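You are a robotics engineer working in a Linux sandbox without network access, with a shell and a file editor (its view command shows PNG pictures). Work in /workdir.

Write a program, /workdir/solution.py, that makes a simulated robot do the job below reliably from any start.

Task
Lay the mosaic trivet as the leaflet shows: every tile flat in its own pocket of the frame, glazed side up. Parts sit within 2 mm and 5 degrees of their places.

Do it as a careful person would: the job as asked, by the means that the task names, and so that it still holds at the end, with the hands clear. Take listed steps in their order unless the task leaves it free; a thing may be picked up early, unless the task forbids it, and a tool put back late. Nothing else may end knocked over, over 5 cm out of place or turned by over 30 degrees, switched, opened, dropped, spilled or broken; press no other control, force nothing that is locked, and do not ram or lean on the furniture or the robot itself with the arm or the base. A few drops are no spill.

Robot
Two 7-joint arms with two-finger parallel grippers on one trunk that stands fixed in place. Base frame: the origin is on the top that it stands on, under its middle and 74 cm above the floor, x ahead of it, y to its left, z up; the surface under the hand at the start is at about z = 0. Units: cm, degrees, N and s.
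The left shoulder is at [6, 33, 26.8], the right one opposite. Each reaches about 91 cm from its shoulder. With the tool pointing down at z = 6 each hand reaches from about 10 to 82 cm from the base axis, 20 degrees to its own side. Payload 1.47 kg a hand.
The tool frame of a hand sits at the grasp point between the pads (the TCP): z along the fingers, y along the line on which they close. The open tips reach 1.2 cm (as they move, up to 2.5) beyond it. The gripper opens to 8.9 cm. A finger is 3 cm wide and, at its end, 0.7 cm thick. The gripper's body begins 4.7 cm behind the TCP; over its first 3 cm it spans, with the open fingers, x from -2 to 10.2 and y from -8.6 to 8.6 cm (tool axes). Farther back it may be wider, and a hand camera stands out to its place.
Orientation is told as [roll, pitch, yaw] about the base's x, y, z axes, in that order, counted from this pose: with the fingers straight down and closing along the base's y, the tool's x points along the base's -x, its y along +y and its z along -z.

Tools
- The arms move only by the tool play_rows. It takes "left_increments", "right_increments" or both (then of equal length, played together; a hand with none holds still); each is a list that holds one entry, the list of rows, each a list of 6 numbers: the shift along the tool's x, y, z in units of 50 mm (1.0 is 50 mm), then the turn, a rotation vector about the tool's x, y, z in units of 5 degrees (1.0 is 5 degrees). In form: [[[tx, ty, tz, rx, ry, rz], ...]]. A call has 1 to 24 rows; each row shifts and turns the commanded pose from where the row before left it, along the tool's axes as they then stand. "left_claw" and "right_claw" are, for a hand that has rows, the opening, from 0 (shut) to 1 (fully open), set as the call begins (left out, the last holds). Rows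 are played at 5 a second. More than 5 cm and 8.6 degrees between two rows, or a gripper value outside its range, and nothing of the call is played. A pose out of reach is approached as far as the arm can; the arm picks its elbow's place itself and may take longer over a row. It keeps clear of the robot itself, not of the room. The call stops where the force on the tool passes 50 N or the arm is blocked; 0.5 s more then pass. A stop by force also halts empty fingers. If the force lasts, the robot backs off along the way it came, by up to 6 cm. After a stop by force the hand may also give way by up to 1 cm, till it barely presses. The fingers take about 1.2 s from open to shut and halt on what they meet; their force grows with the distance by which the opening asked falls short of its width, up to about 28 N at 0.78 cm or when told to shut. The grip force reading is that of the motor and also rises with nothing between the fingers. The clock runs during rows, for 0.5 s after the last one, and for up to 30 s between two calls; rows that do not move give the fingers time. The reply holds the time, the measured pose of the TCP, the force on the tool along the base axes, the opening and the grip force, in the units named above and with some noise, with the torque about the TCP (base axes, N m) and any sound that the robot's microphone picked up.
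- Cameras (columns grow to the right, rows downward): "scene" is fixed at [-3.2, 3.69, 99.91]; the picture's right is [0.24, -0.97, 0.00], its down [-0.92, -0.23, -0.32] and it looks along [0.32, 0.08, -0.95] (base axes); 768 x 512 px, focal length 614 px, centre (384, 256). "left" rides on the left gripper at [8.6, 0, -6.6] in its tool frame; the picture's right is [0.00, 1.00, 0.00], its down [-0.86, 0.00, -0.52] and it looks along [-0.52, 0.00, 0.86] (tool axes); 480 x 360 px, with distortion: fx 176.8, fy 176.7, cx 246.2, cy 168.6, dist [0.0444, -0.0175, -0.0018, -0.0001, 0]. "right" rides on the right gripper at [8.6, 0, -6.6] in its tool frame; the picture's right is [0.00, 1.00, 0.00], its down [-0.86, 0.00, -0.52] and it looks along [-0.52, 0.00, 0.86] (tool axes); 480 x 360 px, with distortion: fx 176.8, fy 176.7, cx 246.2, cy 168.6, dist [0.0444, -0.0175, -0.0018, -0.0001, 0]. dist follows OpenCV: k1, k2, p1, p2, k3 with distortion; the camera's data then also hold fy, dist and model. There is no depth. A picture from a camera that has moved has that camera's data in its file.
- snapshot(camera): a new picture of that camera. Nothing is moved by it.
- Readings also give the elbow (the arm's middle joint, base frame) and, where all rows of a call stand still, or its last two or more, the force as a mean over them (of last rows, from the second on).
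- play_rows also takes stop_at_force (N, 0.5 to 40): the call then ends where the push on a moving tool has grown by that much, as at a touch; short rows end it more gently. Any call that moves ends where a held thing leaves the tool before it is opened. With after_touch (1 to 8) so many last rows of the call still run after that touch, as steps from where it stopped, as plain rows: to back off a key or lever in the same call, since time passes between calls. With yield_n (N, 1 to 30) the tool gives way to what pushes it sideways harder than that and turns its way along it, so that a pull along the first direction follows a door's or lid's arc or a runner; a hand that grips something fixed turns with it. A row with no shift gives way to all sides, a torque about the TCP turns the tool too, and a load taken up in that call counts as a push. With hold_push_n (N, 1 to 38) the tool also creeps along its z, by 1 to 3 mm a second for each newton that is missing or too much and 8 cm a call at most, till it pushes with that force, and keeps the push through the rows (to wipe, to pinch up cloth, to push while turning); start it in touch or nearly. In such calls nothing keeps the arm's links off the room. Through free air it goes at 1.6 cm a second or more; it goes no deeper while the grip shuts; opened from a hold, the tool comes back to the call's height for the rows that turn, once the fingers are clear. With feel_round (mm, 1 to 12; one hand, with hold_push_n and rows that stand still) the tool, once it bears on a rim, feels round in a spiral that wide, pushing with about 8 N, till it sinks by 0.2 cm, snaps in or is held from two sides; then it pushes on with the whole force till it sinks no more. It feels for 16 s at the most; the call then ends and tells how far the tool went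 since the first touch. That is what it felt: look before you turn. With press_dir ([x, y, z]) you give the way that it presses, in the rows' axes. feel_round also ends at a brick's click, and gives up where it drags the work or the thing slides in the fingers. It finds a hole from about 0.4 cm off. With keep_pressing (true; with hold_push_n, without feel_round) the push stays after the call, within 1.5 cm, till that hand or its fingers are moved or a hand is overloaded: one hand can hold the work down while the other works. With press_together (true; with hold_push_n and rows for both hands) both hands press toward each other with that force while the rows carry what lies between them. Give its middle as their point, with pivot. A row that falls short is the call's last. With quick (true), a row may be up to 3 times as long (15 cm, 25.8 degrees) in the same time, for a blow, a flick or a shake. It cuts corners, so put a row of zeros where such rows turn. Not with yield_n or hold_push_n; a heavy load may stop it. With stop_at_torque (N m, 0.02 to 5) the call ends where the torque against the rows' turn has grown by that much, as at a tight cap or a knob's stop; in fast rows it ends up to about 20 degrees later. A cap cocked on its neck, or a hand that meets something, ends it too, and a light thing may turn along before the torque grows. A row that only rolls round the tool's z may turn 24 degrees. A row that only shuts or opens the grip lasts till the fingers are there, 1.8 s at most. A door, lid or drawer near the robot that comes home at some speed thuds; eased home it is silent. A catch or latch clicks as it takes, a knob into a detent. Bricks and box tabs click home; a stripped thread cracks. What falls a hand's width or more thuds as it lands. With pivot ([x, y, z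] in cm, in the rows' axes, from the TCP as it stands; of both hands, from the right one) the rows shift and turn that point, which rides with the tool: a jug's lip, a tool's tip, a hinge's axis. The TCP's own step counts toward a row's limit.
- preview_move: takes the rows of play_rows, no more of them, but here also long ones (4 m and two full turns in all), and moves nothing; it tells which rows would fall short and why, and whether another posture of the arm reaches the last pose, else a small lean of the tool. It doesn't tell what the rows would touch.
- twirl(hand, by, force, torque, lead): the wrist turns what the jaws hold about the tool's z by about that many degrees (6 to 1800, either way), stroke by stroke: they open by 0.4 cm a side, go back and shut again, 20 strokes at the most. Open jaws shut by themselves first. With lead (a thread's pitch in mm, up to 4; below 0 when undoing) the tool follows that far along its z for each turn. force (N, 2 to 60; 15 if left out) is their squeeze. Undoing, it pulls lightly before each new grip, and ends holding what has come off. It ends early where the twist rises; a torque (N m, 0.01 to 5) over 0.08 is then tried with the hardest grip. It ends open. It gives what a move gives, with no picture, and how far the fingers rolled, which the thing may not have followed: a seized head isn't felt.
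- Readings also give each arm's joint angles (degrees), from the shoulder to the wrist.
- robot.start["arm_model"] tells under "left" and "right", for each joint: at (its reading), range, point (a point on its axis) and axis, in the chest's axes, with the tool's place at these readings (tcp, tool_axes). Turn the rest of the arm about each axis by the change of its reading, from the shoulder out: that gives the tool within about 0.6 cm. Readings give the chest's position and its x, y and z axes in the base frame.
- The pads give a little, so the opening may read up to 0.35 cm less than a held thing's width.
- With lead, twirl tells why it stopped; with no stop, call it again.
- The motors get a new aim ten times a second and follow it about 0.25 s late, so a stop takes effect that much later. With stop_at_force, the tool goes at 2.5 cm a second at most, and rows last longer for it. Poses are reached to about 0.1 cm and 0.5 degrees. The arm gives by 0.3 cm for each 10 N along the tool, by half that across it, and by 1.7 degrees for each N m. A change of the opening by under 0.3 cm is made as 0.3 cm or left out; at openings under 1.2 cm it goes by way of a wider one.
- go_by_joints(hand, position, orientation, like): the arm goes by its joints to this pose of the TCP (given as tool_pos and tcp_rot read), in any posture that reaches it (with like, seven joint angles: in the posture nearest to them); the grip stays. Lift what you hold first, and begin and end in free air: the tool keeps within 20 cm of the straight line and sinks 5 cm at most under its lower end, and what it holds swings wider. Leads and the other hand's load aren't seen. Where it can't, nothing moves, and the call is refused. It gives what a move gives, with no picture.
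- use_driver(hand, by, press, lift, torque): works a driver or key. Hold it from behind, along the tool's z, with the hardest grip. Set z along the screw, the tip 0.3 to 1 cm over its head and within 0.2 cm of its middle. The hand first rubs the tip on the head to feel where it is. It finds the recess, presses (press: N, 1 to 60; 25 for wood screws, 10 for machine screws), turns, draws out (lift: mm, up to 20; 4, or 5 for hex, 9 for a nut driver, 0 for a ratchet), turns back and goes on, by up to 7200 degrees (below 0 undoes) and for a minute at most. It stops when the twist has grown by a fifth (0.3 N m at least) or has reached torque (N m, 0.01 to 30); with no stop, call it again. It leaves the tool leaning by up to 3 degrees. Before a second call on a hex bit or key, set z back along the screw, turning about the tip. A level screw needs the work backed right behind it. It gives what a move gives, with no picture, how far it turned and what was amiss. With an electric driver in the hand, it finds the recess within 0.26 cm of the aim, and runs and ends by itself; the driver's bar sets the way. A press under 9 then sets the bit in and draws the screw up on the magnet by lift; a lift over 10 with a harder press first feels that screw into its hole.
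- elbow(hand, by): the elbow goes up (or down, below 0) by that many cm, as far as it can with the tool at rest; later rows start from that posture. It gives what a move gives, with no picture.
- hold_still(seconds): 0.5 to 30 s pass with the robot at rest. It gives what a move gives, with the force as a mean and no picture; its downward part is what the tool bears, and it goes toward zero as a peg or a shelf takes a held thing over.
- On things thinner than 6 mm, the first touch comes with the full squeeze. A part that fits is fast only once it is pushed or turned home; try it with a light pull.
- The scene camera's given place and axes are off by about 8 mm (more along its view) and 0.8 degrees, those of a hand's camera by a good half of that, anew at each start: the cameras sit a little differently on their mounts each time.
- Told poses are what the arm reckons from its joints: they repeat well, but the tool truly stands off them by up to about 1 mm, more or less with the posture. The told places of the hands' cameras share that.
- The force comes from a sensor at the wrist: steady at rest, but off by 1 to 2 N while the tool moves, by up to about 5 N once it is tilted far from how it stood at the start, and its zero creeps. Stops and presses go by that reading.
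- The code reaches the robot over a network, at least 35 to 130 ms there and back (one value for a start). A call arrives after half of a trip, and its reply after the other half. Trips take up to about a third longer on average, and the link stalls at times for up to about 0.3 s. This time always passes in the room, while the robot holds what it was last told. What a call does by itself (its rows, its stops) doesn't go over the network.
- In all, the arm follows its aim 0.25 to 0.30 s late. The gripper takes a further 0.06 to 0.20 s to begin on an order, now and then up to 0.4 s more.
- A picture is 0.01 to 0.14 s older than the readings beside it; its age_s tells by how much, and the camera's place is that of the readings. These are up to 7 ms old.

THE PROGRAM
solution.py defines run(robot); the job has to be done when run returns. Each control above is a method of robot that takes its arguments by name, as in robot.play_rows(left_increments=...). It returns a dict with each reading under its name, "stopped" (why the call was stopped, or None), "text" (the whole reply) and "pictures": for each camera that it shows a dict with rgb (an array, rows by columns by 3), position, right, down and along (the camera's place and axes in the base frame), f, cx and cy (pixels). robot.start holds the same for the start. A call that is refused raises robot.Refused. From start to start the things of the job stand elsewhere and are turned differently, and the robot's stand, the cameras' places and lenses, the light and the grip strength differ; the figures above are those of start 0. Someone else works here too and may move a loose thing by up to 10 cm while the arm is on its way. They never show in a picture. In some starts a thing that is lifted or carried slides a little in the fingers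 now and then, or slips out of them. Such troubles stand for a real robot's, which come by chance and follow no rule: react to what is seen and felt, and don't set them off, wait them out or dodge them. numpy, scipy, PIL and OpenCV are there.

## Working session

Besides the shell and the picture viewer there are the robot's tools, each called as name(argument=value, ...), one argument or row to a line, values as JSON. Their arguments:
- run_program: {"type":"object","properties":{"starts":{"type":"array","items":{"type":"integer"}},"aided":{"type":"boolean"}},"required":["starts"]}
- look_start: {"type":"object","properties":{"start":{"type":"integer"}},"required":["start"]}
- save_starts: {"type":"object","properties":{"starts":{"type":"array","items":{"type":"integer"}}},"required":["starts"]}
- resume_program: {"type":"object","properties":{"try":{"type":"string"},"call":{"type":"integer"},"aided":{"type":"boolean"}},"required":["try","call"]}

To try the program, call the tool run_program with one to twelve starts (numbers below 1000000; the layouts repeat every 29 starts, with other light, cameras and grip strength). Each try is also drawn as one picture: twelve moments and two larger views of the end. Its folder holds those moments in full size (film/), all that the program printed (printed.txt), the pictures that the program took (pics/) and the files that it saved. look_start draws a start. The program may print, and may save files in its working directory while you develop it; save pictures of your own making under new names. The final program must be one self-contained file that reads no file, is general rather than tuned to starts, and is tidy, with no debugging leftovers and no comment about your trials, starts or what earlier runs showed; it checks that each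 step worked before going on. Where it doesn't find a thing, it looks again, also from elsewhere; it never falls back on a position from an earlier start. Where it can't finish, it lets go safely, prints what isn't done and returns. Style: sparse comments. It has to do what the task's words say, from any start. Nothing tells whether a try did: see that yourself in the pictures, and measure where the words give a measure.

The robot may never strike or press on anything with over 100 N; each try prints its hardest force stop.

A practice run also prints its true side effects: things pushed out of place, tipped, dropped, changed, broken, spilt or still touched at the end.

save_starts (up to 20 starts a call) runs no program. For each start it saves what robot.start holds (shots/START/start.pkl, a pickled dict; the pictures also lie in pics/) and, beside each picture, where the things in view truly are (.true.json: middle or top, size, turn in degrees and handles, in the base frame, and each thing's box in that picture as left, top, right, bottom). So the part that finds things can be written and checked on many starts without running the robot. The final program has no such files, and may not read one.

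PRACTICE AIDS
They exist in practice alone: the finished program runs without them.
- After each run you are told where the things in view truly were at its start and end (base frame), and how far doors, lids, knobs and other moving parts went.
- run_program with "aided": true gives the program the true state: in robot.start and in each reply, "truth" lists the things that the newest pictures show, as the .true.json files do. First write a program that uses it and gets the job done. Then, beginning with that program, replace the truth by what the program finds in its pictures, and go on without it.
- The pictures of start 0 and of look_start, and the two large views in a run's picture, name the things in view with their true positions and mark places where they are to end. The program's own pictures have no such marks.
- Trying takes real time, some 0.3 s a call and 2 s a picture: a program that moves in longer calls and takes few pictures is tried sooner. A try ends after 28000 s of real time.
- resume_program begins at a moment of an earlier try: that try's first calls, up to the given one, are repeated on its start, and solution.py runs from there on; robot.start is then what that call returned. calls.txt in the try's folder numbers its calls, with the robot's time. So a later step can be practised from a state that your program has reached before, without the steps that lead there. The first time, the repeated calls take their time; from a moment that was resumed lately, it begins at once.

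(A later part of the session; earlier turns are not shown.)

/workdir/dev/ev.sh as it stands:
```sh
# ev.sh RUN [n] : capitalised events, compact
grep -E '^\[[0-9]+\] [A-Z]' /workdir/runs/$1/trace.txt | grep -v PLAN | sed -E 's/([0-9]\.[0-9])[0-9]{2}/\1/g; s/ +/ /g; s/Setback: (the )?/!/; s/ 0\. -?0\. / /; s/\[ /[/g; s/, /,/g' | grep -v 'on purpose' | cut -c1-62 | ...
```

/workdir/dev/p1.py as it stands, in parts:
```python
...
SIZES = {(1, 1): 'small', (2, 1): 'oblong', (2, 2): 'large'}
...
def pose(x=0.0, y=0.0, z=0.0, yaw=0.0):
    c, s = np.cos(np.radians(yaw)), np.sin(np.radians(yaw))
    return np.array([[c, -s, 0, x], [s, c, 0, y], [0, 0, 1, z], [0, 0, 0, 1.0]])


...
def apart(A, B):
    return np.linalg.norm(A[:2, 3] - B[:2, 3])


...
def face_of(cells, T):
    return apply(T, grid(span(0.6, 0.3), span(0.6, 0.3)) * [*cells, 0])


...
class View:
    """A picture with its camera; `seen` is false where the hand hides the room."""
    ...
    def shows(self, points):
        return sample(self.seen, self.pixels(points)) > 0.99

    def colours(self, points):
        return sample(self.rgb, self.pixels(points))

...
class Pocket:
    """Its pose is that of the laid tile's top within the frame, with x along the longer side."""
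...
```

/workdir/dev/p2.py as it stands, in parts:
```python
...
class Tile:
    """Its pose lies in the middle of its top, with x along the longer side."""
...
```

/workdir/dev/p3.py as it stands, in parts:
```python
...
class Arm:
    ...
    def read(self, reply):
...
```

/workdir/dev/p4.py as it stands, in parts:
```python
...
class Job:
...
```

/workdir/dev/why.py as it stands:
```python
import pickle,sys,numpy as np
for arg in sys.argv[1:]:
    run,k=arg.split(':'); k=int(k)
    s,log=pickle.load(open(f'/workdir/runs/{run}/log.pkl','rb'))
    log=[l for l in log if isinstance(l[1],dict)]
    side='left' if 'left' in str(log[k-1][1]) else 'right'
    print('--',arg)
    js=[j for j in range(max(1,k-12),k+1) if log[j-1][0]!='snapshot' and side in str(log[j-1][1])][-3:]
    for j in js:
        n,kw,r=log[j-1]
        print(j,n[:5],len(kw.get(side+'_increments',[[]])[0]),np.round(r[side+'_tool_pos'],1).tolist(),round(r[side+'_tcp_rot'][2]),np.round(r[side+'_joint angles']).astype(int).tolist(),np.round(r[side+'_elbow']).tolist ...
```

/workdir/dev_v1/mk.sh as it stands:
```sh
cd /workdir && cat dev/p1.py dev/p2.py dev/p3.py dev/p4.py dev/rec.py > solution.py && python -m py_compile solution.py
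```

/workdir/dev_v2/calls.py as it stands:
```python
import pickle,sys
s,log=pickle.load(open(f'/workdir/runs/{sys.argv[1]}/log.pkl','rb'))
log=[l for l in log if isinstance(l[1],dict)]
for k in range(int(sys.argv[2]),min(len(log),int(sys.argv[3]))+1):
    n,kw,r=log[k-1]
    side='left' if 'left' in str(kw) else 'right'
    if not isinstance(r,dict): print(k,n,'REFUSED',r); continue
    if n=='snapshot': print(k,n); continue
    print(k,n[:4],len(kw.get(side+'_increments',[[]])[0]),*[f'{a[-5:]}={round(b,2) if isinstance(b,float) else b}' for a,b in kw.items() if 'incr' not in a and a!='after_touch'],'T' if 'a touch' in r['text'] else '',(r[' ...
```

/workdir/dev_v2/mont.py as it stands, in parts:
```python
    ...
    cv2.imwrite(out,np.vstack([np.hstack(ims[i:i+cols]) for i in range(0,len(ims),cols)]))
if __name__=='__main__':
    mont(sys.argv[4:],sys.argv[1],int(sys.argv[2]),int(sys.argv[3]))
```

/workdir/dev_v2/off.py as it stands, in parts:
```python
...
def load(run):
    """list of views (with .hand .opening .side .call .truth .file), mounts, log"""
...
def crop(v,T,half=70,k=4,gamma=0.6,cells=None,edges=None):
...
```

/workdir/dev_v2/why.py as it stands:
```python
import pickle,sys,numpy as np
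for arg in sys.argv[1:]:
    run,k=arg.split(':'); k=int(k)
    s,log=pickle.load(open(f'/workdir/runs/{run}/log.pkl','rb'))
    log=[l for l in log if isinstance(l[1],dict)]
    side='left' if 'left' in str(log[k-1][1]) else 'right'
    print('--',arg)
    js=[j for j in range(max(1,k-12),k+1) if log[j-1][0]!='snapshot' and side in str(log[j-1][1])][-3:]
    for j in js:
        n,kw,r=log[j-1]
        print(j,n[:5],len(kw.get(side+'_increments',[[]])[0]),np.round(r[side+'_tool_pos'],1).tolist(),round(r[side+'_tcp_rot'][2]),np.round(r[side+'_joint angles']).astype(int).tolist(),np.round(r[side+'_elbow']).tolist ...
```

View /workdir/v/a.png

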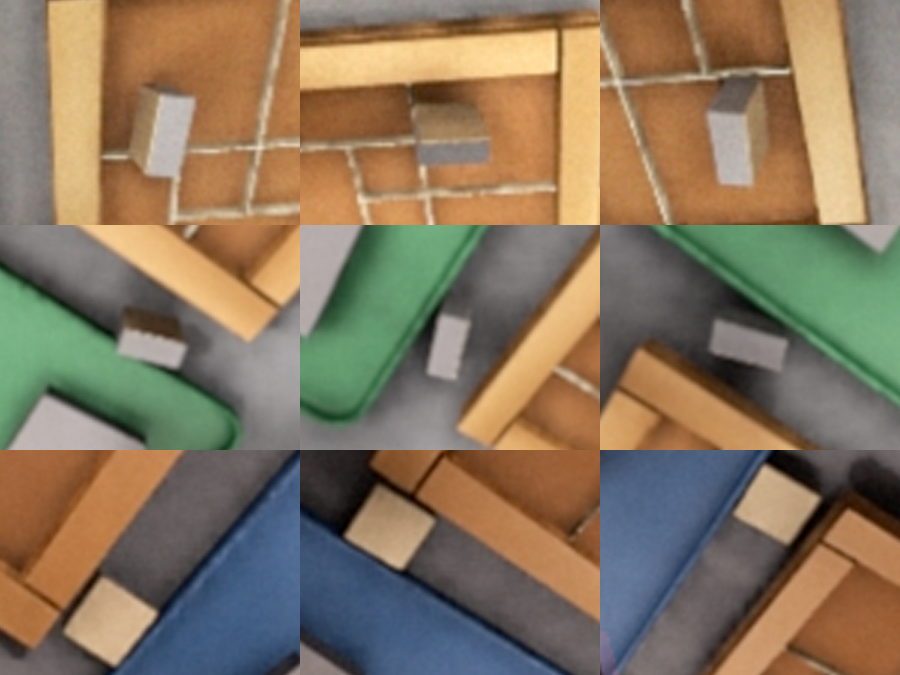

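```bash
cd /workdir && cat > dev/cases.py <<'E'
import sys; sys.path.insert(0,'/workdir/dev')
from off import *
exec(open('/workdir/dev/p4.py').read())
out=[]
for d in sorted(sum([glob.glob(f'/workdir/runs/{a}_*') for a in sys.argv[1:]],[])):
    run=os.path.basename(d); views,mounts,log=load(run); n=0; seen=[]
    for l in log:
        n+=isinstance(l[1],dict)
        if l[0]!='stray': continue
        cells,P,frame,trays,tiles,pockets,nv=l[2][:7]
        vs=[v for v in views if v.call<=n][-nv:]
        t=vs[-1].truth; t=t['things'] if isinstance(t,dict) else t or []
        known=[T for c,T in tiles]+[frame@p[1] for p in pockets if p[3]]
        c=[a for a in t if a['name'].startswith(SIZES[cells]) and apart(pose(*a['centre']),P)<11 and all(np.linalg.norm(T[:3,3]-[0,0,.5]-a['centre'])>0.7 for T in known)]
        a=min(c,key=lambda a:apart(pose(*a['centre']),P),default=None)
        if (run,n)==('021_start47',120): a=dict(name='small grey tile',centre=[22.6,-1.0,0.5],tilt=180)
        key=a and tuple(a['centre'])
        if nv<2 or seen.count(key)>=2: continue
        seen.append(key)
        trays=[(T,13.25) for T,h in trays]
        for v in vs: v.truth=None; v.picture={k:x for k,x in v.picture.items() if k!='rgb'}
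        out.append(dict(tag=f'{run[1:3]}/{run[9:]}:{n}',cells=cells,P=P,frame=frame,trays=trays,tiles=tiles,pockets=pockets,views=[{**v.__dict__,'rgb':v.rgb.astype(np.uint8),'seen':v.seen.astype(np.uint8)} for v in vs],true=a))
    pickle.dump([c for c in out if c['tag'].startswith(f'{run[1:3]}/{run[9:]}:')],open(f'/workdir/dev/cases_{run}.pkl','wb'))
print(len(out),[c['true'] and c['true']['tilt'] for c in out])
E
python dev/cases.py 018 020 021; for s in 42 44 46; do echo == $s; bash dev/ev.sh 021_start$s 62; done
```

```text
103 [23, 0, 0, 0, 0, 0, 0, 0, 11, 11, 0, 0, 0, 0, 15, 0, 0, 0, 0, 0, 0, 0, 9, 0, 0, 0, None, 0, 0, 0, 0, 0, None, None, 0, 0, 0, 0, None, None, None, 0, 0, None, 0, 0, 0, 0, 6, 0, 0, None, None, 0, 0, None, None, 0, 12, 0, 0, 0, 40, 0, 15, 0, 15, 0, None, None, 90, 90, None, None, 44, 0, 11, 0, 20, 0, 0, 8, 0, 14, 0, 90, None, None, 37, None, None, 0, 0, 0, 34, 33, 0, 0, 27, 27, 180, None, None]
== 42
[65] OFF 0.16;[85] DROP [35.7 25.9];[101] STRAY (1,1) 4 [36.1 25.8 0.9] 2 0.4 0.74;[182] DROP [37.2 20.9];[200] STRAY (1,1) 4 [35.7 20.78 2.5] 3 0.81 0.62;[200] SLIDE [35.7 20.78 2.5] [-1.5 -1.2 0. ];[214] STRAY (1,1) 4 [34.65 19.7 2.4] 0 0.79 0.5;[214] RELOCATE -0.59 [34.65 19.7 4.2 -7.9] 2.4;[224] !a stray tile does not come to lie flat;[239] STRAY (1,1) 4 [22.4 -9.9 1.3] 1 0.77 0.5;[281] OFF 0.14;[288] SLIDE [28.14 51.71 1.4 ] [-0.9 -1.7 0. ];[326] DROP [24.6 1.5];[340] STRAY (1,1) 3 [23.6 1.7 1.4] 1 0.68 0.5;[346] SLIDE [23.7 1.7 1.4 ] [3.6 -1.6 0. ];[361] !fingers get no hold of the tiles that are due;[383] SLIDE [26.5 0.9 1.4 ] [1.7 -1. 0. ];[394] !fingers get no hold of the tiles that are due;[428] SLIDE [35.9 26.2 1. ] [6.3 -1.3 0. ];[447] !fingers get no hold of the tiles that are due;[461] SLIDE [39.4 25.9 1. ] [2.1 -2.0 0. ];[480] !fingers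 get no hold of the tiles that are due;[502] SLIDE [40.7 25.0 1. ] [0.5 -1.41 0. ];[526] !a tile is missing (small,grey);[542] STRAY (1,1) 4 [30.87 18.7 2.5] 2 0.39 0.79;[549] RELOCATE -0.56 [41.9 23.9 2.65 -23.6] 2.4;[555] !fingers did not close on the tile;[557] !stopped in row 3 (left hand): the held thing left the t;[594] OFF 0.15;[614] DROP [24.8 9.5];[628] STRAY (2,1) 3 [24.8 9.8 3.0] 12 0.68 1.06;[628] RELOCATE -0.6 [25.1 9.5 4.8 -36.7] 2.4;[644] STRAY (2,1) 3 [22.2 -9.6 1.3] 1 0.81 0.58;[730] DROP [38.5 26.4];[746] STRAY (2,1) 4 [38.0 25.7 1.0] 0 0.72 0.9;[786] DROP [32.8 2.6];[804] STRAY (2,1) 3 [32.6 1.39 1.3] 1 0.67 0.58;[810] SLIDE [32.8 1.43 1.4 ] [-1.6 -1.8 0. ];[852] SLIDE [37.8 26.0 1. ] [5.1 -1.8 0. ];[862] !fingers get no hold of the tiles that are due;[878] SLIDE [41.9 25.0 1. ] [1.5 ];[904] !a tile is missing (oblong,white);[919] STRAY (2,1) 4 [35.6 50.5 2.4] 10 0.2 0.23;[936] !a tile is missing (oblong,white);[953] STRAY (2,1) 4 [22.8 -17.8 2.3] 6 0.29 0.19;[970] !a tile is missing (oblong,white);[982] STRAY (2,1) 3 [21.81 -17.4 1.4] 1 0.27 1.04;[1011] SLIDE [43.1 24.9 1. ] [0.3 -0.9 0. ];[1047] !fingers get no hold of the tiles that are due;[1078] RELOCATE -0.65 [42.7 23.9 2.65 -11.6] 2.4;[1117] DROP [23.6 27.1];[1130] STRAY (2,1) 3 [23.7 26.3 1.4] 43 0.46 1.17;[1130] RELOCATE -0.65 [23.7 26.5 3.26 -89.6] 5.0;[1154] STRAY (2,1) 4 [22.3 -1.8 1.46 ] 1 0.72 0.69;[1234] RELOCATE -0.6 [24.1 33.3 2.81 0.3] 5.0;[1268] DROP [29.5 27. ];[1284] STRAY (2,2) 4 [29.3 27.3 2.3] 16 0.65 0.96;[1284] RELOCATE -0.34 [28.3 28.44 3.4 -49.4] 5.0;[1304] STRAY (2,2) 3 [29.3 -2.3 1.4] 1 0.69 0.67;[1330] SLIDE [35.5 49.8 1.4 ] [-0.7 -0.6 0. ];[1351] DROP [34.6 27. ];[1367] STRAY (2,2) 4 [34.7 27.5 2.2] 16 0.53 0.92;
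== 44
[19] !views of the frame disagree;[81] DROP [25.5 13. ];[93] STRAY (1,1) 3 [25.0 13.2 2.8] 10 0.5 0.62;[93] RELOCATE -0.62 [25.0 13.1 4.4 -54.1] 2.4;[114] STRAY (1,1) 4 [21.4 -11.2 1.3] 2 0.55 0.48;[162] DROP [31.8 3.3];[176] STRAY (1,1) 3 [31.3 3.0 2.0] 51 0.45 0.62;[176] RELOCATE -0.62 [31.3 2.8 4.4 85.2] 2.4;[195] STRAY (1,1) 3 [34.9 -10.1 1.3] 2 0.85 0.51;[249] OFF 0.27;[256] PINCH 0 0.42;[296] OFF 0.2;[322] SLIDE [38.7 -22.2 1.4 ] [-0.9 1.1 0. ];[355] SLIDE [32.6 -21.9 1.4 ] [1.0 1.0 0. ];[397] OFF 0.16;[417] DROP [20. 2.7];[432] STRAY (2,1) 4 [20.0 1.8 1.8] 12 0.55 0.78;[432] RELOCATE -0.64 [20.0 1.9 3.54 82.8] 2.4;[452] STRAY (2,1) 3 [28.6 -7.82 1.2] 1 0.55 0.5;[546] OFF 0.25;[553] PINCH 0 0.35;[596] OFF 0.23;[636] DROP [21.8 2. ];[650] STRAY (2,2) 3 [21.9 1.6 2.2] 20 0.52 0.86;[650] RELOCATE -0.62 [22.0 1.3 3.5 -66.9] 5.0;[666] STRAY (2,2) 3 [21.7 -2.2 1.2] 3 0.54 0.75;[691] RELOCATE -0.59 [24.1 33.3 2.81 -0.0] 5.0;[697] !fingers did not close on the tile;[725] STRAY (2,2) 4 [22.2 33.3 1.3] 0 0.56 0.82;[739] RELOCATE -0.57 [24.5 33.3 2.81 -0.0] 5.0;[760] !tile does not lie flat;[773] STRAY (2,2) 3 [19.68 -1.7 1.7] 9 0.71 0.86;[773] RELOCATE -0.68 [19.4 -1.7 3.2 0.9] 5.0;[790] STRAY (2,2) 3 [22.05 -2.3 1.3] 1 0.74 0.67;[805] DROP [18.9 -14.2];[818] STRAY (2,2) 3 [19.2 -14.2 2.2] 14 0.67 0.87;[818] RELOCATE -0.59 [19.1 -14.2 3.6 -76.8] 5.0;[837] STRAY (2,2) 4 [21.3 -10.1 1.3] 1 0.75 0.84;[858] SLIDE [21.5 -19.6 1.4 ] [0.8 0.53 0. ];[899] The mosaic is laid.;
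== 46
[67] DROP [35. 31.4];[81] STRAY (1,1) 4 [37.77 37.0 1.4] 2 0.28 0.79;[144] DROP [22.5 17.2];[160] STRAY (1,1) 3 [23.2 16.8 2.85 ] 13 0.63 0.92;[160] RELOCATE -0.65 [23.2 16.8 4.5 77.33 ] 2.4;[180] STRAY (1,1) 3 [35.8 -9.3 1.3] 1 0.78 0.5;[248] SLIDE [41.5 -4.91 1.4 ] [-2.9 0.4 0. ];[286] DROP [35.3 24.9];[302] STRAY (1,1) 4 [34.8 24.8 2.5] 0 0.78 0.84;[302] SLIDE [34.8 24.8 2.5] [-3.0 -3.94 0. ];[317] STRAY (1,1) 4 [34.2 24.29 2.5] 1 0.77 0.91;[317] RELOCATE -0.45 [34.6 24.4 4.4 28.6] 2.4;[327] !a stray tile does not come to lie flat;[342] STRAY (1,1) 4 [21.5 2.26 1.3] 1 0.65 0.5;[368] SLIDE [32.0 56.8 1.4 ] [-1.3 -0.5 0. ];[407] SLIDE [34.8 31.7 1. ] [1.37 0.61 0. ];[410] !stopped in row 7 (left hand): the force on the tool cha;[427] STRAY (1,1) 4 [34.9 31.5 1.65 ] 6 0.34 0.69;[438] SLIDE [34.8 31.3 1. ] [7.8 -1.6 0. ];[440] !stopped in row 7 (left hand): the force on the tool cha;[456] STRAY (1,1) 4 [35.0 31.4 1.05 ] 13 0.41 0.79;[456] RELOCATE 0.02 [35.01 31.7 3.5 -89.7] 2.4;[478] STRAY (1,1) 4 [21.74 2.2 1.3] 2 0.6 0.5;[522] DROP [34.5 9.2];[536] STRAY (2,1) 3 [34.0 8.99 0.9] 0 0.63 0.83;[570] !left arm fell short;[583] !left arm fell short;[596] !left arm fell short;[609] !left arm fell short;[622] !left arm fell short;[675] DROP [29.4 19.3];[691] STRAY (2,1) 4 [30.3 19.3 3.1] 25 0.36 0.73;[714] !a tile is missing (oblong,black);[730] STRAY (2,1) 3 [30.4 19.3 3.0] 27 0.33 0.86;[751] !a tile is missing (oblong,black);[771] STRAY (2,1) 4 [36.8 52.1 2.8] 18 0.27 0.38;[793] !a tile is missing (oblong,black);[806] STRAY (2,1) 3 [28.2 -14.3 2.0] 5 0.27 0.62;[855] !a tile is missing (oblong,black);[907] !a tile is missing (oblong,black);[921] STRAY (2,1) 3 [29.4 26.5 2.5] 3 0.38 0.86;[978] !a tile is missing (oblong,black);[992] STRAY (2,1) 4 [24.1 39.6 3.6] 65 0.28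 0.69;[1041] !a tile is missing (oblong,black);[1057] STRAY (2,1) 3 [27.9 -14.6 2.5] 15 0.29 0.62;[1109] !a tile is missing (oblong,black);[1123] STRAY (2,1) 3 [36.8 1.7 2.6] 25 0.31 0.35;[1173] !a tile is missing (oblong,black);[1225] !a tile is missing (oblong,black);[1239] STRAY (2,1) 3 [37.5 52.3 1.5] 3 0.32 0.9;[1290] !a tile is missing (oblong,black);[1308] STRAY (2,1) 3 [29.9 3.2 1.41 ] 2 0.35 0.73;[1356] !a tile is missing (oblong,black);[1373] STRAY (2,1) 4 [29.9 3.2 1.3] 1 0.19 0.82;[1425] !a tile is missing (oblong,black);[1428] Not done: a tile is missing (oblong,black). Tiles still;
```

```bash
cd /workdir && python dev/why.py 021_start46:570 | cut -c1-230; grep -E "^\[5[56].\] PLAN" runs/021_start46/trace.txt; python dev/calls.py 021_start45 4 6 q | cut -c1-250
cat > dev/bench.py <<'E'
import sys,time; sys.path.insert(0,'/workdir/dev')
from off import *
exec(open('/workdir/dev/p4.py').read())
cv2.setNumThreads(1)
def cases():
    return sum([pickle.load(open(f,'rb')) for f in sorted(glob.glob('/workdir/dev/cases_*.pkl'))],[])
def setup(c):
    j=Job.__new__(Job); j.frame=c['frame']; j.trays=c['trays']; j.tiles=[Tile(a,T) for a,T in c['tiles']]; j.pockets=[Pocket(*p) for p in c['pockets']]
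    j.leaflet=j.frame@pose(17)
    vs=[]
    for d in c['views']:
        v=View.__new__(View); v.__dict__.update(d); v.rgb=v.rgb.astype(np.float32); v.seen=v.seen.astype(np.float32); vs.append(v)
    return j,vs
if __name__=='__main__':
    C=cases(); ims=[]
    for c in C:
        a=c['true']
        if a and (a['tilt']>0 or abs(a['centre'][2]-0.9)>0.1) and (len(sys.argv)<2 or c['tag'].startswith(sys.argv[1])):
            j,vs=setup(c)
            im=np.hstack([crop(v,pose(*a['centre']),half=40,k=2,gamma=0.8) for v in vs[:2]])
            cv2.putText(im,c['tag']+' t%d'%a['tilt'],(2,12),0,0.45,(0,255,255)); ims.append(im)
    ims+=[ims[0]*0]*(-len(ims)%4)
    cv2.imwrite('v/a.png',np.vstack([np.hstack(ims[i:i+4]) for i in range(0,len(ims),4)]))
E
python dev/bench.py 21
```

```text
-- 021_start46:570
567 play_ 3 [24.4, 18.7, 6.8] 0 [-29, 2, 69, 146, 176, -33, 43] [11.0, 30.0, 56.0] []
568 play_ 11 [29.2, -12.5, 6.8] 2 [39, 55, 46, 76, 140, -65, 91] [24.0, 14.0, 40.0] []
570 play_ 6 [22.8, -12.9, 6.7] -2 [31, 72, 79, 88, 109, -80, 114] [28.0, 14.0, 35.0] ['row 4 (row 4: the arm would meet the other arm; short by 1.8 cm and 1.0 degrees)']
[567] PLAN left True (2, 1) black [ 20.776 -12.747] [1.3 0. ] 90 270 8.3
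4 go_by_joints REFUSED it found no way there; nothing moved
5 play 2   [32.97, 65.18, 30.01] [-0.1, 0.0, 85.0] [-0.4, 0.0, -0.1] 8.88 0.0 [2.4, -17.5, -46.0, 117.0, -12.8, 75.6, -134.0]
6 play 6   [32.97, 65.18, 30.01] [-0.1, 0.0, 85.0] [-0.3, -0.1, -0.1] 8.88 0.0 [2.4, -17.5, -46.0, 117.0, -12.8, 75.6, -134.0]
```

View /workdir/v/a.png

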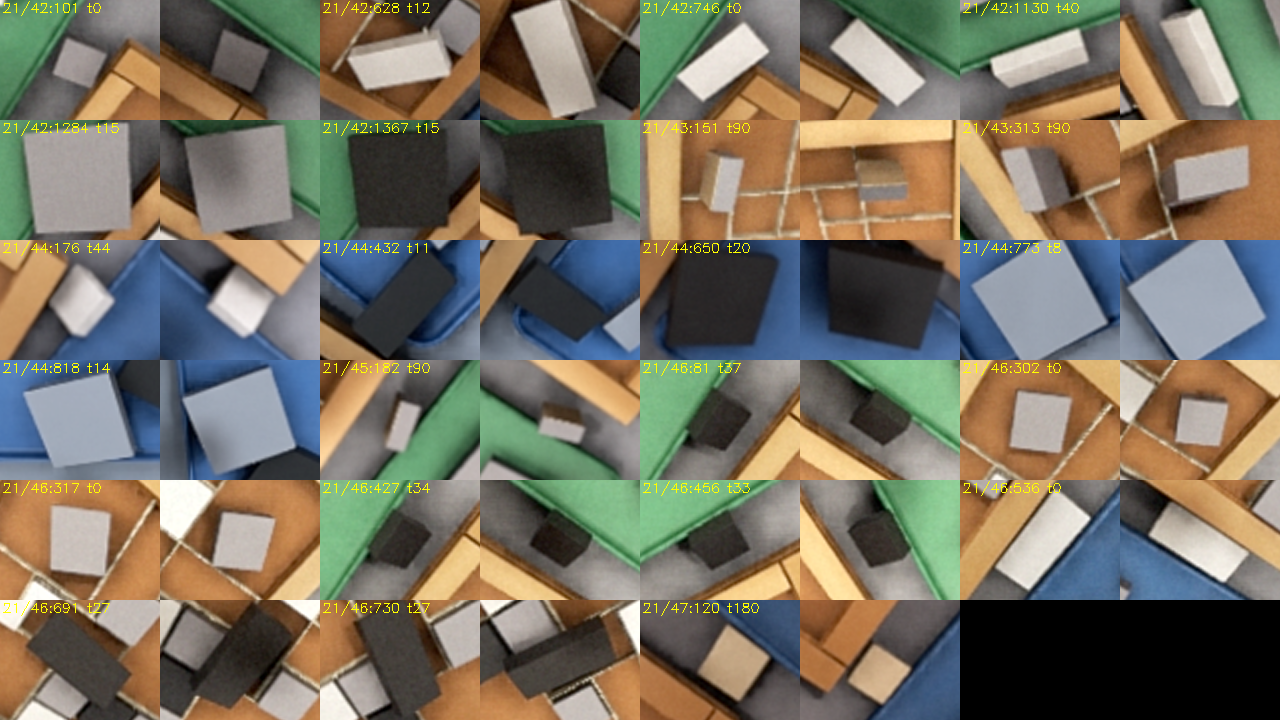

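```bash
cd /workdir && cat > /tmp/t.py <<'E'
import sys; sys.path.insert(0,'/workdir/dev')
from off import *
def cast(rgb):
    px=rgb[::3,::3].reshape(-1,3); px=np.log(px[(px.min(1)>50)&(px.max(1)<235)]); px-=px.mean(1,keepdims=True)
    c=np.zeros(3)
    for w in (0.25,0.18,0.12,0.08): c=np.median(px[np.linalg.norm(px-c,axis=1)<w],0)
    return c
for d in sorted(glob.glob('/workdir/runs/02[01]_*')):
    run=os.path.basename(d); views,mounts,log=load(run)
    o=[]
    for side in ('left','right'):
        T=[];C=[]
        for v in [v for v in views if v.side==side and abs(v.hand[2,3]-20)<1.5][:3]:
            for a in v.truth['things'] if isinstance(v.truth,dict) else v.truth:
                P=pose(*a['centre'][:2],1.4)
                if 'grey' in a['name'] and a['centre'][2]<1 and apart(P,v.hand)<15 and v.shows(P[None,:3,3])[0]:
                    c=np.log(np.median(v.colours(face_of((1,1),P)),0)); T.append(c-c.mean())
        C=np.array([cast(v.rgb) for v in views if v.side==side][:40])
        if T: o.append('tile %s ratio %.2f first %s spread %.2f'%(np.mean(T,0).round(2),np.exp(np.ptp(T,axis=1).max()),(C[0]-np.mean(T,0)).round(2),abs(C-np.mean(T,0)).max()))
    print(run[9:],*o)
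E
python /tmp/t.py | sed 's/0\././g; s/  */ /g'
```

```text
18 tile [ .01 -. -.01] ratio 1.03 first [-.01 .01 .01] spread .03 tile [ .03 -.01 -.02] ratio 1.07 first [-.02 . .02] spread .03
3 tile [ .08 -.02 -.06] ratio 1.16 first [-.02 . .02] spread .05 tile [ .07 -.02 -.05] ratio 1.14 first [-.02 .01 .01] spread .04
36 tile [ .02 -.02 . ] ratio 1.05 first [-.03 . .02] spread .06 tile [ .04 -.03 -.01] ratio 1.09 first [-.03 .01 .01] spread .03
37 tile [ .02 -.02 -. ] ratio 1.05 first [-.03 .01 .02] spread .07 tile [ .04 -.02 -.02] ratio 1.07 first [-.03 .01 .02] spread .04
38 tile [ .08 -.03 -.05] ratio 1.15 first [-.03 .01 .02] spread .07 tile [ .03 -.02 -.01] ratio 1.06 first [-.01 . .01] spread .04
39 tile [ .02 -.03 .01] ratio 1.05 first [-.02 . .02] spread .03 tile [-.01 -.02 .03] ratio 1.05 first [-.02 .01 .01] spread .05
4 tile [-.03 -.01 .04] ratio 1.09 first [-.03 .01 .03] spread .04
41 tile [ .02 -.01 -.02] ratio 1.04 first [-.03 . .03] spread .03 tile [ .03 -.01 -.02] ratio 1.07 first [-.02 .01 .01] spread .04
42 tile [ .05 -.02 -.03] ratio 1.10 first [-.03 .01 .02] spread .07 tile [ .04 -.03 -.02] ratio 1.07 first [-.03 .01 .02] spread .03
43 tile [ .07 -.02 -.05] ratio 1.13 first [-.01 .01 .01] spread .03 tile [ .05 -.01 -.04] ratio 1.10 first [-.01 .01 .01] spread .03
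44 tile [ .01 -.03 .02] ratio 1.05 first [-.03 .01 .02] spread .03 tile [-.08 -.01 .09] ratio 1.19 first [-.03 . .02] spread .03
45 tile [ .05 -.02 -.03] ratio 1.09 first [-.03 .01 .02] spread .05 tile [ .06 -.02 -.04] ratio 1.12 first [-.02 .01 .02] spread .03
46 tile [ .05 -. -.04] ratio 1.11 first [-.01 . .01] spread .03 tile [ .06 -.01 -.05] ratio 1.12 first [-.02 . .01] spread .03
47 tile [ .04 -.02 -.03] ratio 1.08 first [-.03 .01 .02] spread .03 tile [ .09 -.03 -.06] ratio 1.17 first [-.03 .01 .02] spread .03
```

```bash
cd /workdir && wc -l dev/p*.py && cat dev/mk.sh && cat dev/p1.py
```

```text
  348 dev/p1.py
  153 dev/p2.py
  157 dev/p3.py
  570 dev/p4.py
   11 dev/pecks.py
 1239 total
cd /workdir; cat dev/p1.py dev/p2.py dev/p3.py dev/p4.py dev/${1:-x2}.py dev/rec.py > solution.py; python -m py_compile solution.py; python -m pyflakes solution.py 2>/dev/null
"""Lay the mosaic trivet as its leaflet shows: small tiles first, then oblong, then large."""
from collections import Counter
from contextlib import suppress
from dataclasses import dataclass
from itertools import cycle, product

import cv2
import numpy as np
from scipy import ndimage
from scipy.spatial.transform import Rotation

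# Sizes of the kit and of the gripper. Lengths are in cm and angles in degrees throughout.
CELLS, PITCH, JOINT, THICK = 6, 2.6, 0.2, 1.0
OUTER, INNER = 9.4, 7.85
RIM_HEIGHT, POCKET_DEPTH, RIB_HEIGHT = 2.1, 0.6, 0.4
LAID_HEIGHT = RIM_HEIGHT - POCKET_DEPTH + THICK
TRAY_FLOOR, TRAY_RIM = 0.4, 1.2
SIZES = {(1, 1): 'small', (2, 1): 'oblong', (2, 2): 'large'}
SHADES = ('black', 'grey', 'white')
CARD_WIDTH, CARD_HEIGHT, CARD_LEAN = 42.0, 30.6, 30.0
PLAN_UP, PLAN_RIGHT, PLAN_SCALE = 6.33, 13.38, 0.4745
TIP_REACH = ([0.0, 1.3, 2.4, 3.1, 4.0, 5.0, 6.0, 8.9], [2.42, 2.5, 2.5, 2.47, 2.39, 2.26, 2.08, 1.2])
FULL_OPEN = 8.9

TRAVEL = 6.8
DOWN = np.diag([-1.0, 1.0, -1.0, 1.0])
SIDES = np.array([[1.0, 0, 0], [0, 1, 0], [-1, 0, 0], [0, -1, 0]])


class Setback(Exception):
    """A step did not work out."""


class Stopped(Setback):
    """The robot ended a move early."""


class FellShort(Setback):
    """An arm did not get where it was sent."""


class OutOfReach(Setback):
    """No arm may go to a place."""


class Slip(Setback):
    """The held tile has left the fingers."""


# ---------------------------------------------------------------- geometry

def pose(x=0.0, y=0.0, z=0.0, yaw=0.0):
    c, s = np.cos(np.radians(yaw)), np.sin(np.radians(yaw))
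    return np.array([[c, -s, 0, x], [s, c, 0, y], [0, 0, 1, z], [0, 0, 0, 1.0]])


def twist(v):
    """The pose given by a shift v[:3] and a rotation vector v[3:]."""
    T = pose(*v[:3])
    T[:3, :3] = cv2.Rodrigues(np.radians(np.asarray(v[3:], float)))[0]
    return T


def untwist(T):
    return np.r_[T[:3, 3], Rotation.from_matrix(T[:3, :3]).as_rotvec(degrees=True)]


def between(A, B):
    return np.linalg.inv(A) @ B


def apply(T, points):
    return np.asarray(points, float) @ T[:3, :3].T + T[:3, 3]


def yaw_of(T):
    return np.degrees(np.arctan2(T[1, 0], T[0, 0]))


def tilt_of(T):
    return np.degrees(np.arccos(min(1.0, T[2, 2])))


def level(T, z):
    return pose(T[0, 3], T[1, 3], z, yaw_of(T))


def apart(A, B):
    return np.linalg.norm(A[:2, 3] - B[:2, 3])


def wrap(angle, period=360):
    return (angle + period / 2) % period - period / 2


def unit(v):
    return v / (np.linalg.norm(v, axis=-1, keepdims=True) + 1e-9)


def grid(xs, ys, zs=(0.0,)):
    return np.stack(np.meshgrid(xs, ys, zs, indexing='ij'), -1).reshape(-1, 3)


def span(half, step):
    return np.arange(-round(half / step), round(half / step) + 1) * step


def tip_reach(opening):
    return np.interp(opening, *TIP_REACH)


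def half_of(cells):
    return (np.array(cells) * PITCH - JOINT) / 2


def inside(points, T, half):
    return (abs((points - T[:3, 3])[..., :2] @ T[:2, :2]) < half).all(-1)


def face_of(cells, T):
    return apply(T, grid(span(0.6, 0.3), span(0.6, 0.3)) * [*cells, 0])


def solve(misses, spread, start=None, soft=0.5):
    """Robust least squares of pixel misses; spread is each unknown's likely size."""
    spread = np.asarray(spread, float)
    x = np.zeros(len(spread)) if start is None else start.copy()
    prior = (0.4 / spread) ** 2
    for _ in range(3):
        r = misses(x)
        J = np.stack([misses(x + d) - r for d in np.eye(len(x)) * 1e-4], 1) * 1e4
        step = np.zeros(len(x))
        for scale in (8, 4, 2, 1, 1):
            w = 1 / (1 + ((r + J @ step) / (soft * scale)) ** 2)
            step = -np.linalg.solve(J.T @ (J * w[:, None]) + np.diag(prior), J.T @ (w * r) + prior * x)
        x = x + step
    return x


# ---------------------------------------------------------------- pictures

class View:
    """A picture with its camera; `seen` is false where the hand hides the room."""

    def __init__(self, picture, hand, mount, opening):
        self.picture, self.hand, self.opening = picture, hand, opening
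        self.rgb = np.asarray(picture['rgb'], np.float32)
        self.camera = hand @ mount
        self.seen = np.zeros(self.rgb.shape[:2], np.float32)
        self.seen[4:-4, 4:-4] = 1

    def pixels(self, points, camera=None):
        camera = self.camera if camera is None else camera
        p = self.picture
        local = (points - camera[:3, 3]) @ camera[:3, :3]
        depth = np.maximum(local[..., 2], 0.3)
        x, y = local[..., 0] / depth, local[..., 1] / depth
        k1, k2, p1, p2, k3 = p.get('dist', [0] * 5)
        r = np.minimum(x * x + y * y, 3.5)
        gain = 1 + r * (k1 + r * (k2 + r * k3))
        u = x * gain + 2 * p1 * x * y + p2 * (r + 2 * x * x)
        v = y * gain + 2 * p2 * x * y + p1 * (r + 2 * y * y)
        return np.stack([p['f'] * u + p['cx'], p.get('fy', p['f']) * v + p['cy']], -1) - 0.5

    def hide(self, points):
        hull = cv2.convexHull(self.pixels(points).clip(-3000, 3000).astype(np.int32))
        cv2.fillConvexPoly(self.seen, hull, 0)

    def shows(self, points):
        return sample(self.seen, self.pixels(points)) > 0.99

    def colours(self, points):
        return sample(self.rgb, self.pixels(points))

    def across(self, points, along, outward, reach):
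        """Cuts across an edge: pixels, normals, offsets, and the colours with their slopes there."""
        uv = self.pixels(points)
        tangent = unit(self.pixels(points + 0.01 * along) - uv)
        normal = tangent[:, ::-1] * [-1, 1]
        normal *= np.sign(((self.pixels(points + 0.01 * outward) - uv) * normal).sum(1))[:, None]
        s = span(reach + 3, 0.25)
        cuts = uv[:, None] + s[:, None] * normal[:, None]
        colour = np.mean([sample(self.rgb, cuts + k * tangent[:, None], cv2.INTER_CUBIC) for k in span(2, 1)], 0)
        slope = 4 * ndimage.gaussian_filter1d(colour, 3, axis=1, order=1)
        return uv, normal, s[12:-12], colour, slope[:, 12:-12]


def sample(image, uv, how=cv2.INTER_LINEAR):
    flat = uv.reshape(-1, uv.shape[-2], 2).astype(np.float32)
    return cv2.remap(image, flat, None, how).reshape(uv.shape[:-1] + image.shape[2:])


@dataclass
class Edges:
    """Points of a model, and where one picture shows the edges through them."""
    view: View
    points: np.ndarray
    uv: np.ndarray
    normal: np.ndarray

    @classmethod
    def at_peaks(cls, view, points, uv, normal, s, strength, least, trust=1.0, masked=True):
        peaks = strength * (strength == ndimage.maximum_filter1d(strength, 3, axis=1))
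        k = (peaks * trust).argmax(1).clip(1, len(s) - 2)
        a, b, c = (strength[np.arange(len(k)), k + i] for i in (-1, 0, 1))
        offset = s[k] + 0.125 * (a - c) / np.minimum(a - 2 * b + c, -1e-6)
        good = (b > least) & (b >= a) & (b >= c) & (sample(view.seen, uv) > 0.99 if masked else True)
        return cls(view, points[good], (uv + offset[:, None] * normal)[good], normal[good])

    def misses(self, T, camera=None):
        return ((self.view.pixels(apply(T, self.points), camera) - self.uv) * self.normal).sum(1)


# ---------------------------------------------------------------- frame and leaflet
# A frame's pose lies in the middle of its rim's top, with x toward the handle.

def search_frame(view, planes, reach_x, reach_y):
    """The best match of a wooden rim with a handle on any of these planes: (score, pose)."""
    step = 0.4
    x, y = np.meshgrid(span(12.8, step), span(12.8, step), indexing='ij')
    ring = np.maximum(abs(x), abs(y))
    tab = (np.minimum(abs(x), abs(y)) < 1.8) & (ring > OUTER) & (ring < 11.8)
    wood = (ring > INNER) & (ring < OUTER) | tab & (x > OUTER)
    around = ((ring > OUTER) & (ring < 11) | tab) & ~wood
    template = (wood / wood.sum() - around / around.sum()).astype(np.float32)
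    red, blue = view.rgb[..., 0], view.rgb[..., 2]
    woody = np.clip((red - blue) / (red + blue + 20) * 4 - 0.35, 0, 1)
    woody = (woody - 0.4) * view.seen
    xs, ys = span(reach_x + 12.8, step), span(reach_y + 12.8, step)
    points = grid(xs, ys).reshape(len(xs), len(ys), 3)
    best = (-1.0, None)
    for plane in planes:
        scores = cv2.matchTemplate(sample(woody, view.pixels(apply(plane, points))), template, cv2.TM_CCORR)
        if scores.max() > best[0]:
            i, j = np.array(np.unravel_index(scores.argmax(), scores.shape)) + len(x) // 2
            best = (float(scores.max()), plane @ pose(xs[i], ys[j]))
    return best


def spot_frame(view, x, y, reach):
    return search_frame(view, [pose(x, y, RIM_HEIGHT, yaw) for yaw in range(0, 360, 3)], reach, reach)


def rim_edges(view, T, reach):
    outward = np.repeat(SIDES, 40, 0)
    along = np.cross([0, 0, 1], outward)
    points = outward * OUTER + along * np.tile(np.linspace(-8.6, 8.6, 40), 4)[:, None]
    bare = (outward[:, 0] < 1) | (abs(points[:, 1]) > 3.6)
    points, along, outward = points[bare], along[bare] @ T[:3, :3].T, outward[bare] @ T[:3, :3].T
    uv, normal, s, _, slope = view.across(apply(T, points), along, outward, reach)
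    return Edges.at_peaks(view, points, uv, normal, s, slope[..., 2] - slope[..., 0], 5)


def fit_rim(view, guess, spread, reaches=(8, 3, 2)):
    """The frame's pose near a guess, or None if the picture does not bear it out."""
    x = np.zeros(6)
    for reach in reaches:
        edges = rim_edges(view, guess @ twist(x), reach)
        x = solve(lambda d: edges.misses(guess @ twist(d)), spread, x, reach / 6)
    T = guess @ twist(x)
    hits = edges.points[abs(edges.misses(T)) < 0.7]
    per_side = (hits @ SIDES.T > OUTER - 0.1).sum(0)
    return T if len(hits) >= 25 and min(per_side[::2].sum(), per_side[1::2].sum()) >= 4 else None


def finger_edges(view, reach):
    inward = np.repeat(SIDES[1::2], 8, 0)
    points = grid(np.tile(np.linspace(-0.8, 0.8, 8), 2), (0,), (-tip_reach(view.opening),)) - inward * view.opening / 2
    turn = view.hand[:3, :3]
    uv, normal, s, _, slope = view.across(apply(view.hand, points), turn[:, 0], inward @ turn.T, reach)
    return Edges.at_peaks(view, points, uv, normal, s, slope[..., 0], 5, masked=False)


def fit_mount(views, frames, mount):
    """How a camera sits on its hand and where the frame is, from the frame's pose as each view shows it."""
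    rims = [rim_edges(view, T, 2) for view, T in zip(views, frames)]
    frame, fingers = level(frames[0], RIM_HEIGHT), []

    def misses(x):
        M, T, shifts = mount @ twist(x[:6]), frame @ pose(x[6], x[7], 0, x[8]), x[10:].reshape(-1, 6)
        return np.concatenate([e.misses(T @ twist(d), e.view.hand @ M) for e, d in zip(rims, shifts)]
                              + [e.misses(np.eye(4), M) + x[9] for e in fingers])

    for _ in range(2):
        x = solve(misses, [0.6] * 3 + [0.3] * 3 + [2, 2, 4, 1] + ([0.04] * 3 + [0.07] * 3) * len(views))
        print('fit', x[:10], abs(x[10:].reshape(-1, 6)).max(0), np.mean(abs(misses(x)) < 0.7), [len(e.points) for e in fingers])
        if abs(x[10:].reshape(-1, 6)[:, :3]).max() > 0.3 or np.mean(abs(misses(x)) < 0.7) < 0.8:
            raise Setback('the views of the frame disagree')
        for view in views:
            view.camera = view.hand @ mount @ twist(x[:6])
        fingers = [finger_edges(view, 4) for view in views]
    return mount @ twist(x[:6]), frame @ pose(x[6], x[7], 0, x[8])


@dataclass(eq=False)
class Pocket:
    """Its pose is that of the laid tile's top within the frame, with x along the longer side."""
    cells: tuple
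    pose: np.ndarray
    shade: str = ''
    filled: bool = False


def read_pockets(views, frame):
    """Join the cells of the frame's grid that no rib parts."""
    joined = np.zeros((2 * CELLS - 1,) * 2, bool)
    joined[::2, ::2] = True
    for i, j in np.argwhere(np.indices(joined.shape).sum(0) % 2):
        x, y = (np.array([i, j]) - CELLS + 1) * PITCH / 2
        rib = frame @ pose(x, y, RIB_HEIGHT - POCKET_DEPTH, 0 if i % 2 else 90)
        points = apply(rib, grid(span(0.5, 0.05), span(0.8, 0.1))).reshape(21, 17, 3)
        pale = [(v.colours(points) @ [-0.3, 0, 1]).mean(1) for v in views if v.shows(points).all()]
        if not pale:
            raise Setback('part of the frame is hidden')
        joined[i, j] = np.median([p[6:15].max() - max(p[0], p[-1]) for p in pale]) < 6
    pockets = []
    for box in ndimage.find_objects(ndimage.label(joined)[0]):
        cells = [(s.stop - s.start + 1) // 2 for s in box]
        x, y = [(s.start + s.stop + 1 - 2 * CELLS) * PITCH / 4 for s in box]
        place = pose(x, y, THICK - POCKET_DEPTH, 90 * (cells[1] > cells[0]))
        pockets.append(Pocket((max(cells), min(cells)), place))
    if any(p.cells not in SIZES for p in pockets) or sum(np.prod(p.cells) for p in pockets) != CELLS ** 2:
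        raise Setback('the pockets are not clear')
    return pockets


# The leaflet's pose lies in the middle of its foot, with x away from the reader.
CARD_FACE = twist([0, 0, 0, 0, CARD_LEAN - 90, 0])
CARD_PLAN = CARD_FACE @ pose(PLAN_UP, -PLAN_RIGHT) @ np.diag([PLAN_SCALE] * 3 + [1])


def read_leaflet(view, near, pockets):
    """Give each pocket the shade that the drawing from above has; returns the leaflet's pose."""
    feet = [near @ pose(yaw=yaw) @ pose(x) for yaw in span(30, 5) for x in span(13, 0.65)]
    score, plan = search_frame(view, [foot @ CARD_PLAN for foot in feet], 0.8, 44)
    plan = fit_rim(view, plan, [2, 2, 2, 5, 1, 3], (4, 2, 2)) if score > 0.35 else None
    if plan is None:
        raise Setback('the leaflet is not in sight')
    patches = [face_of(p.cells, plan @ level(p.pose, 0)) for p in pockets]
    light = np.array([view.colours(patch).mean(1) for patch in patches])
    light = (light - light.mean(1).min()) / np.ptp(light.mean(1))
    if light.std(1).max() > 0.08 or not all(view.shows(patch).all() for patch in patches):
        raise Setback('the leaflet does not match the pockets')
    for pocket, value in zip(pockets, light.mean(1)):
        pocket.shade = 'white' if value > 0.65 else 'grey' if value > 0.16 else 'black'
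    return level(plan @ np.linalg.inv(CARD_PLAN), 0)
```

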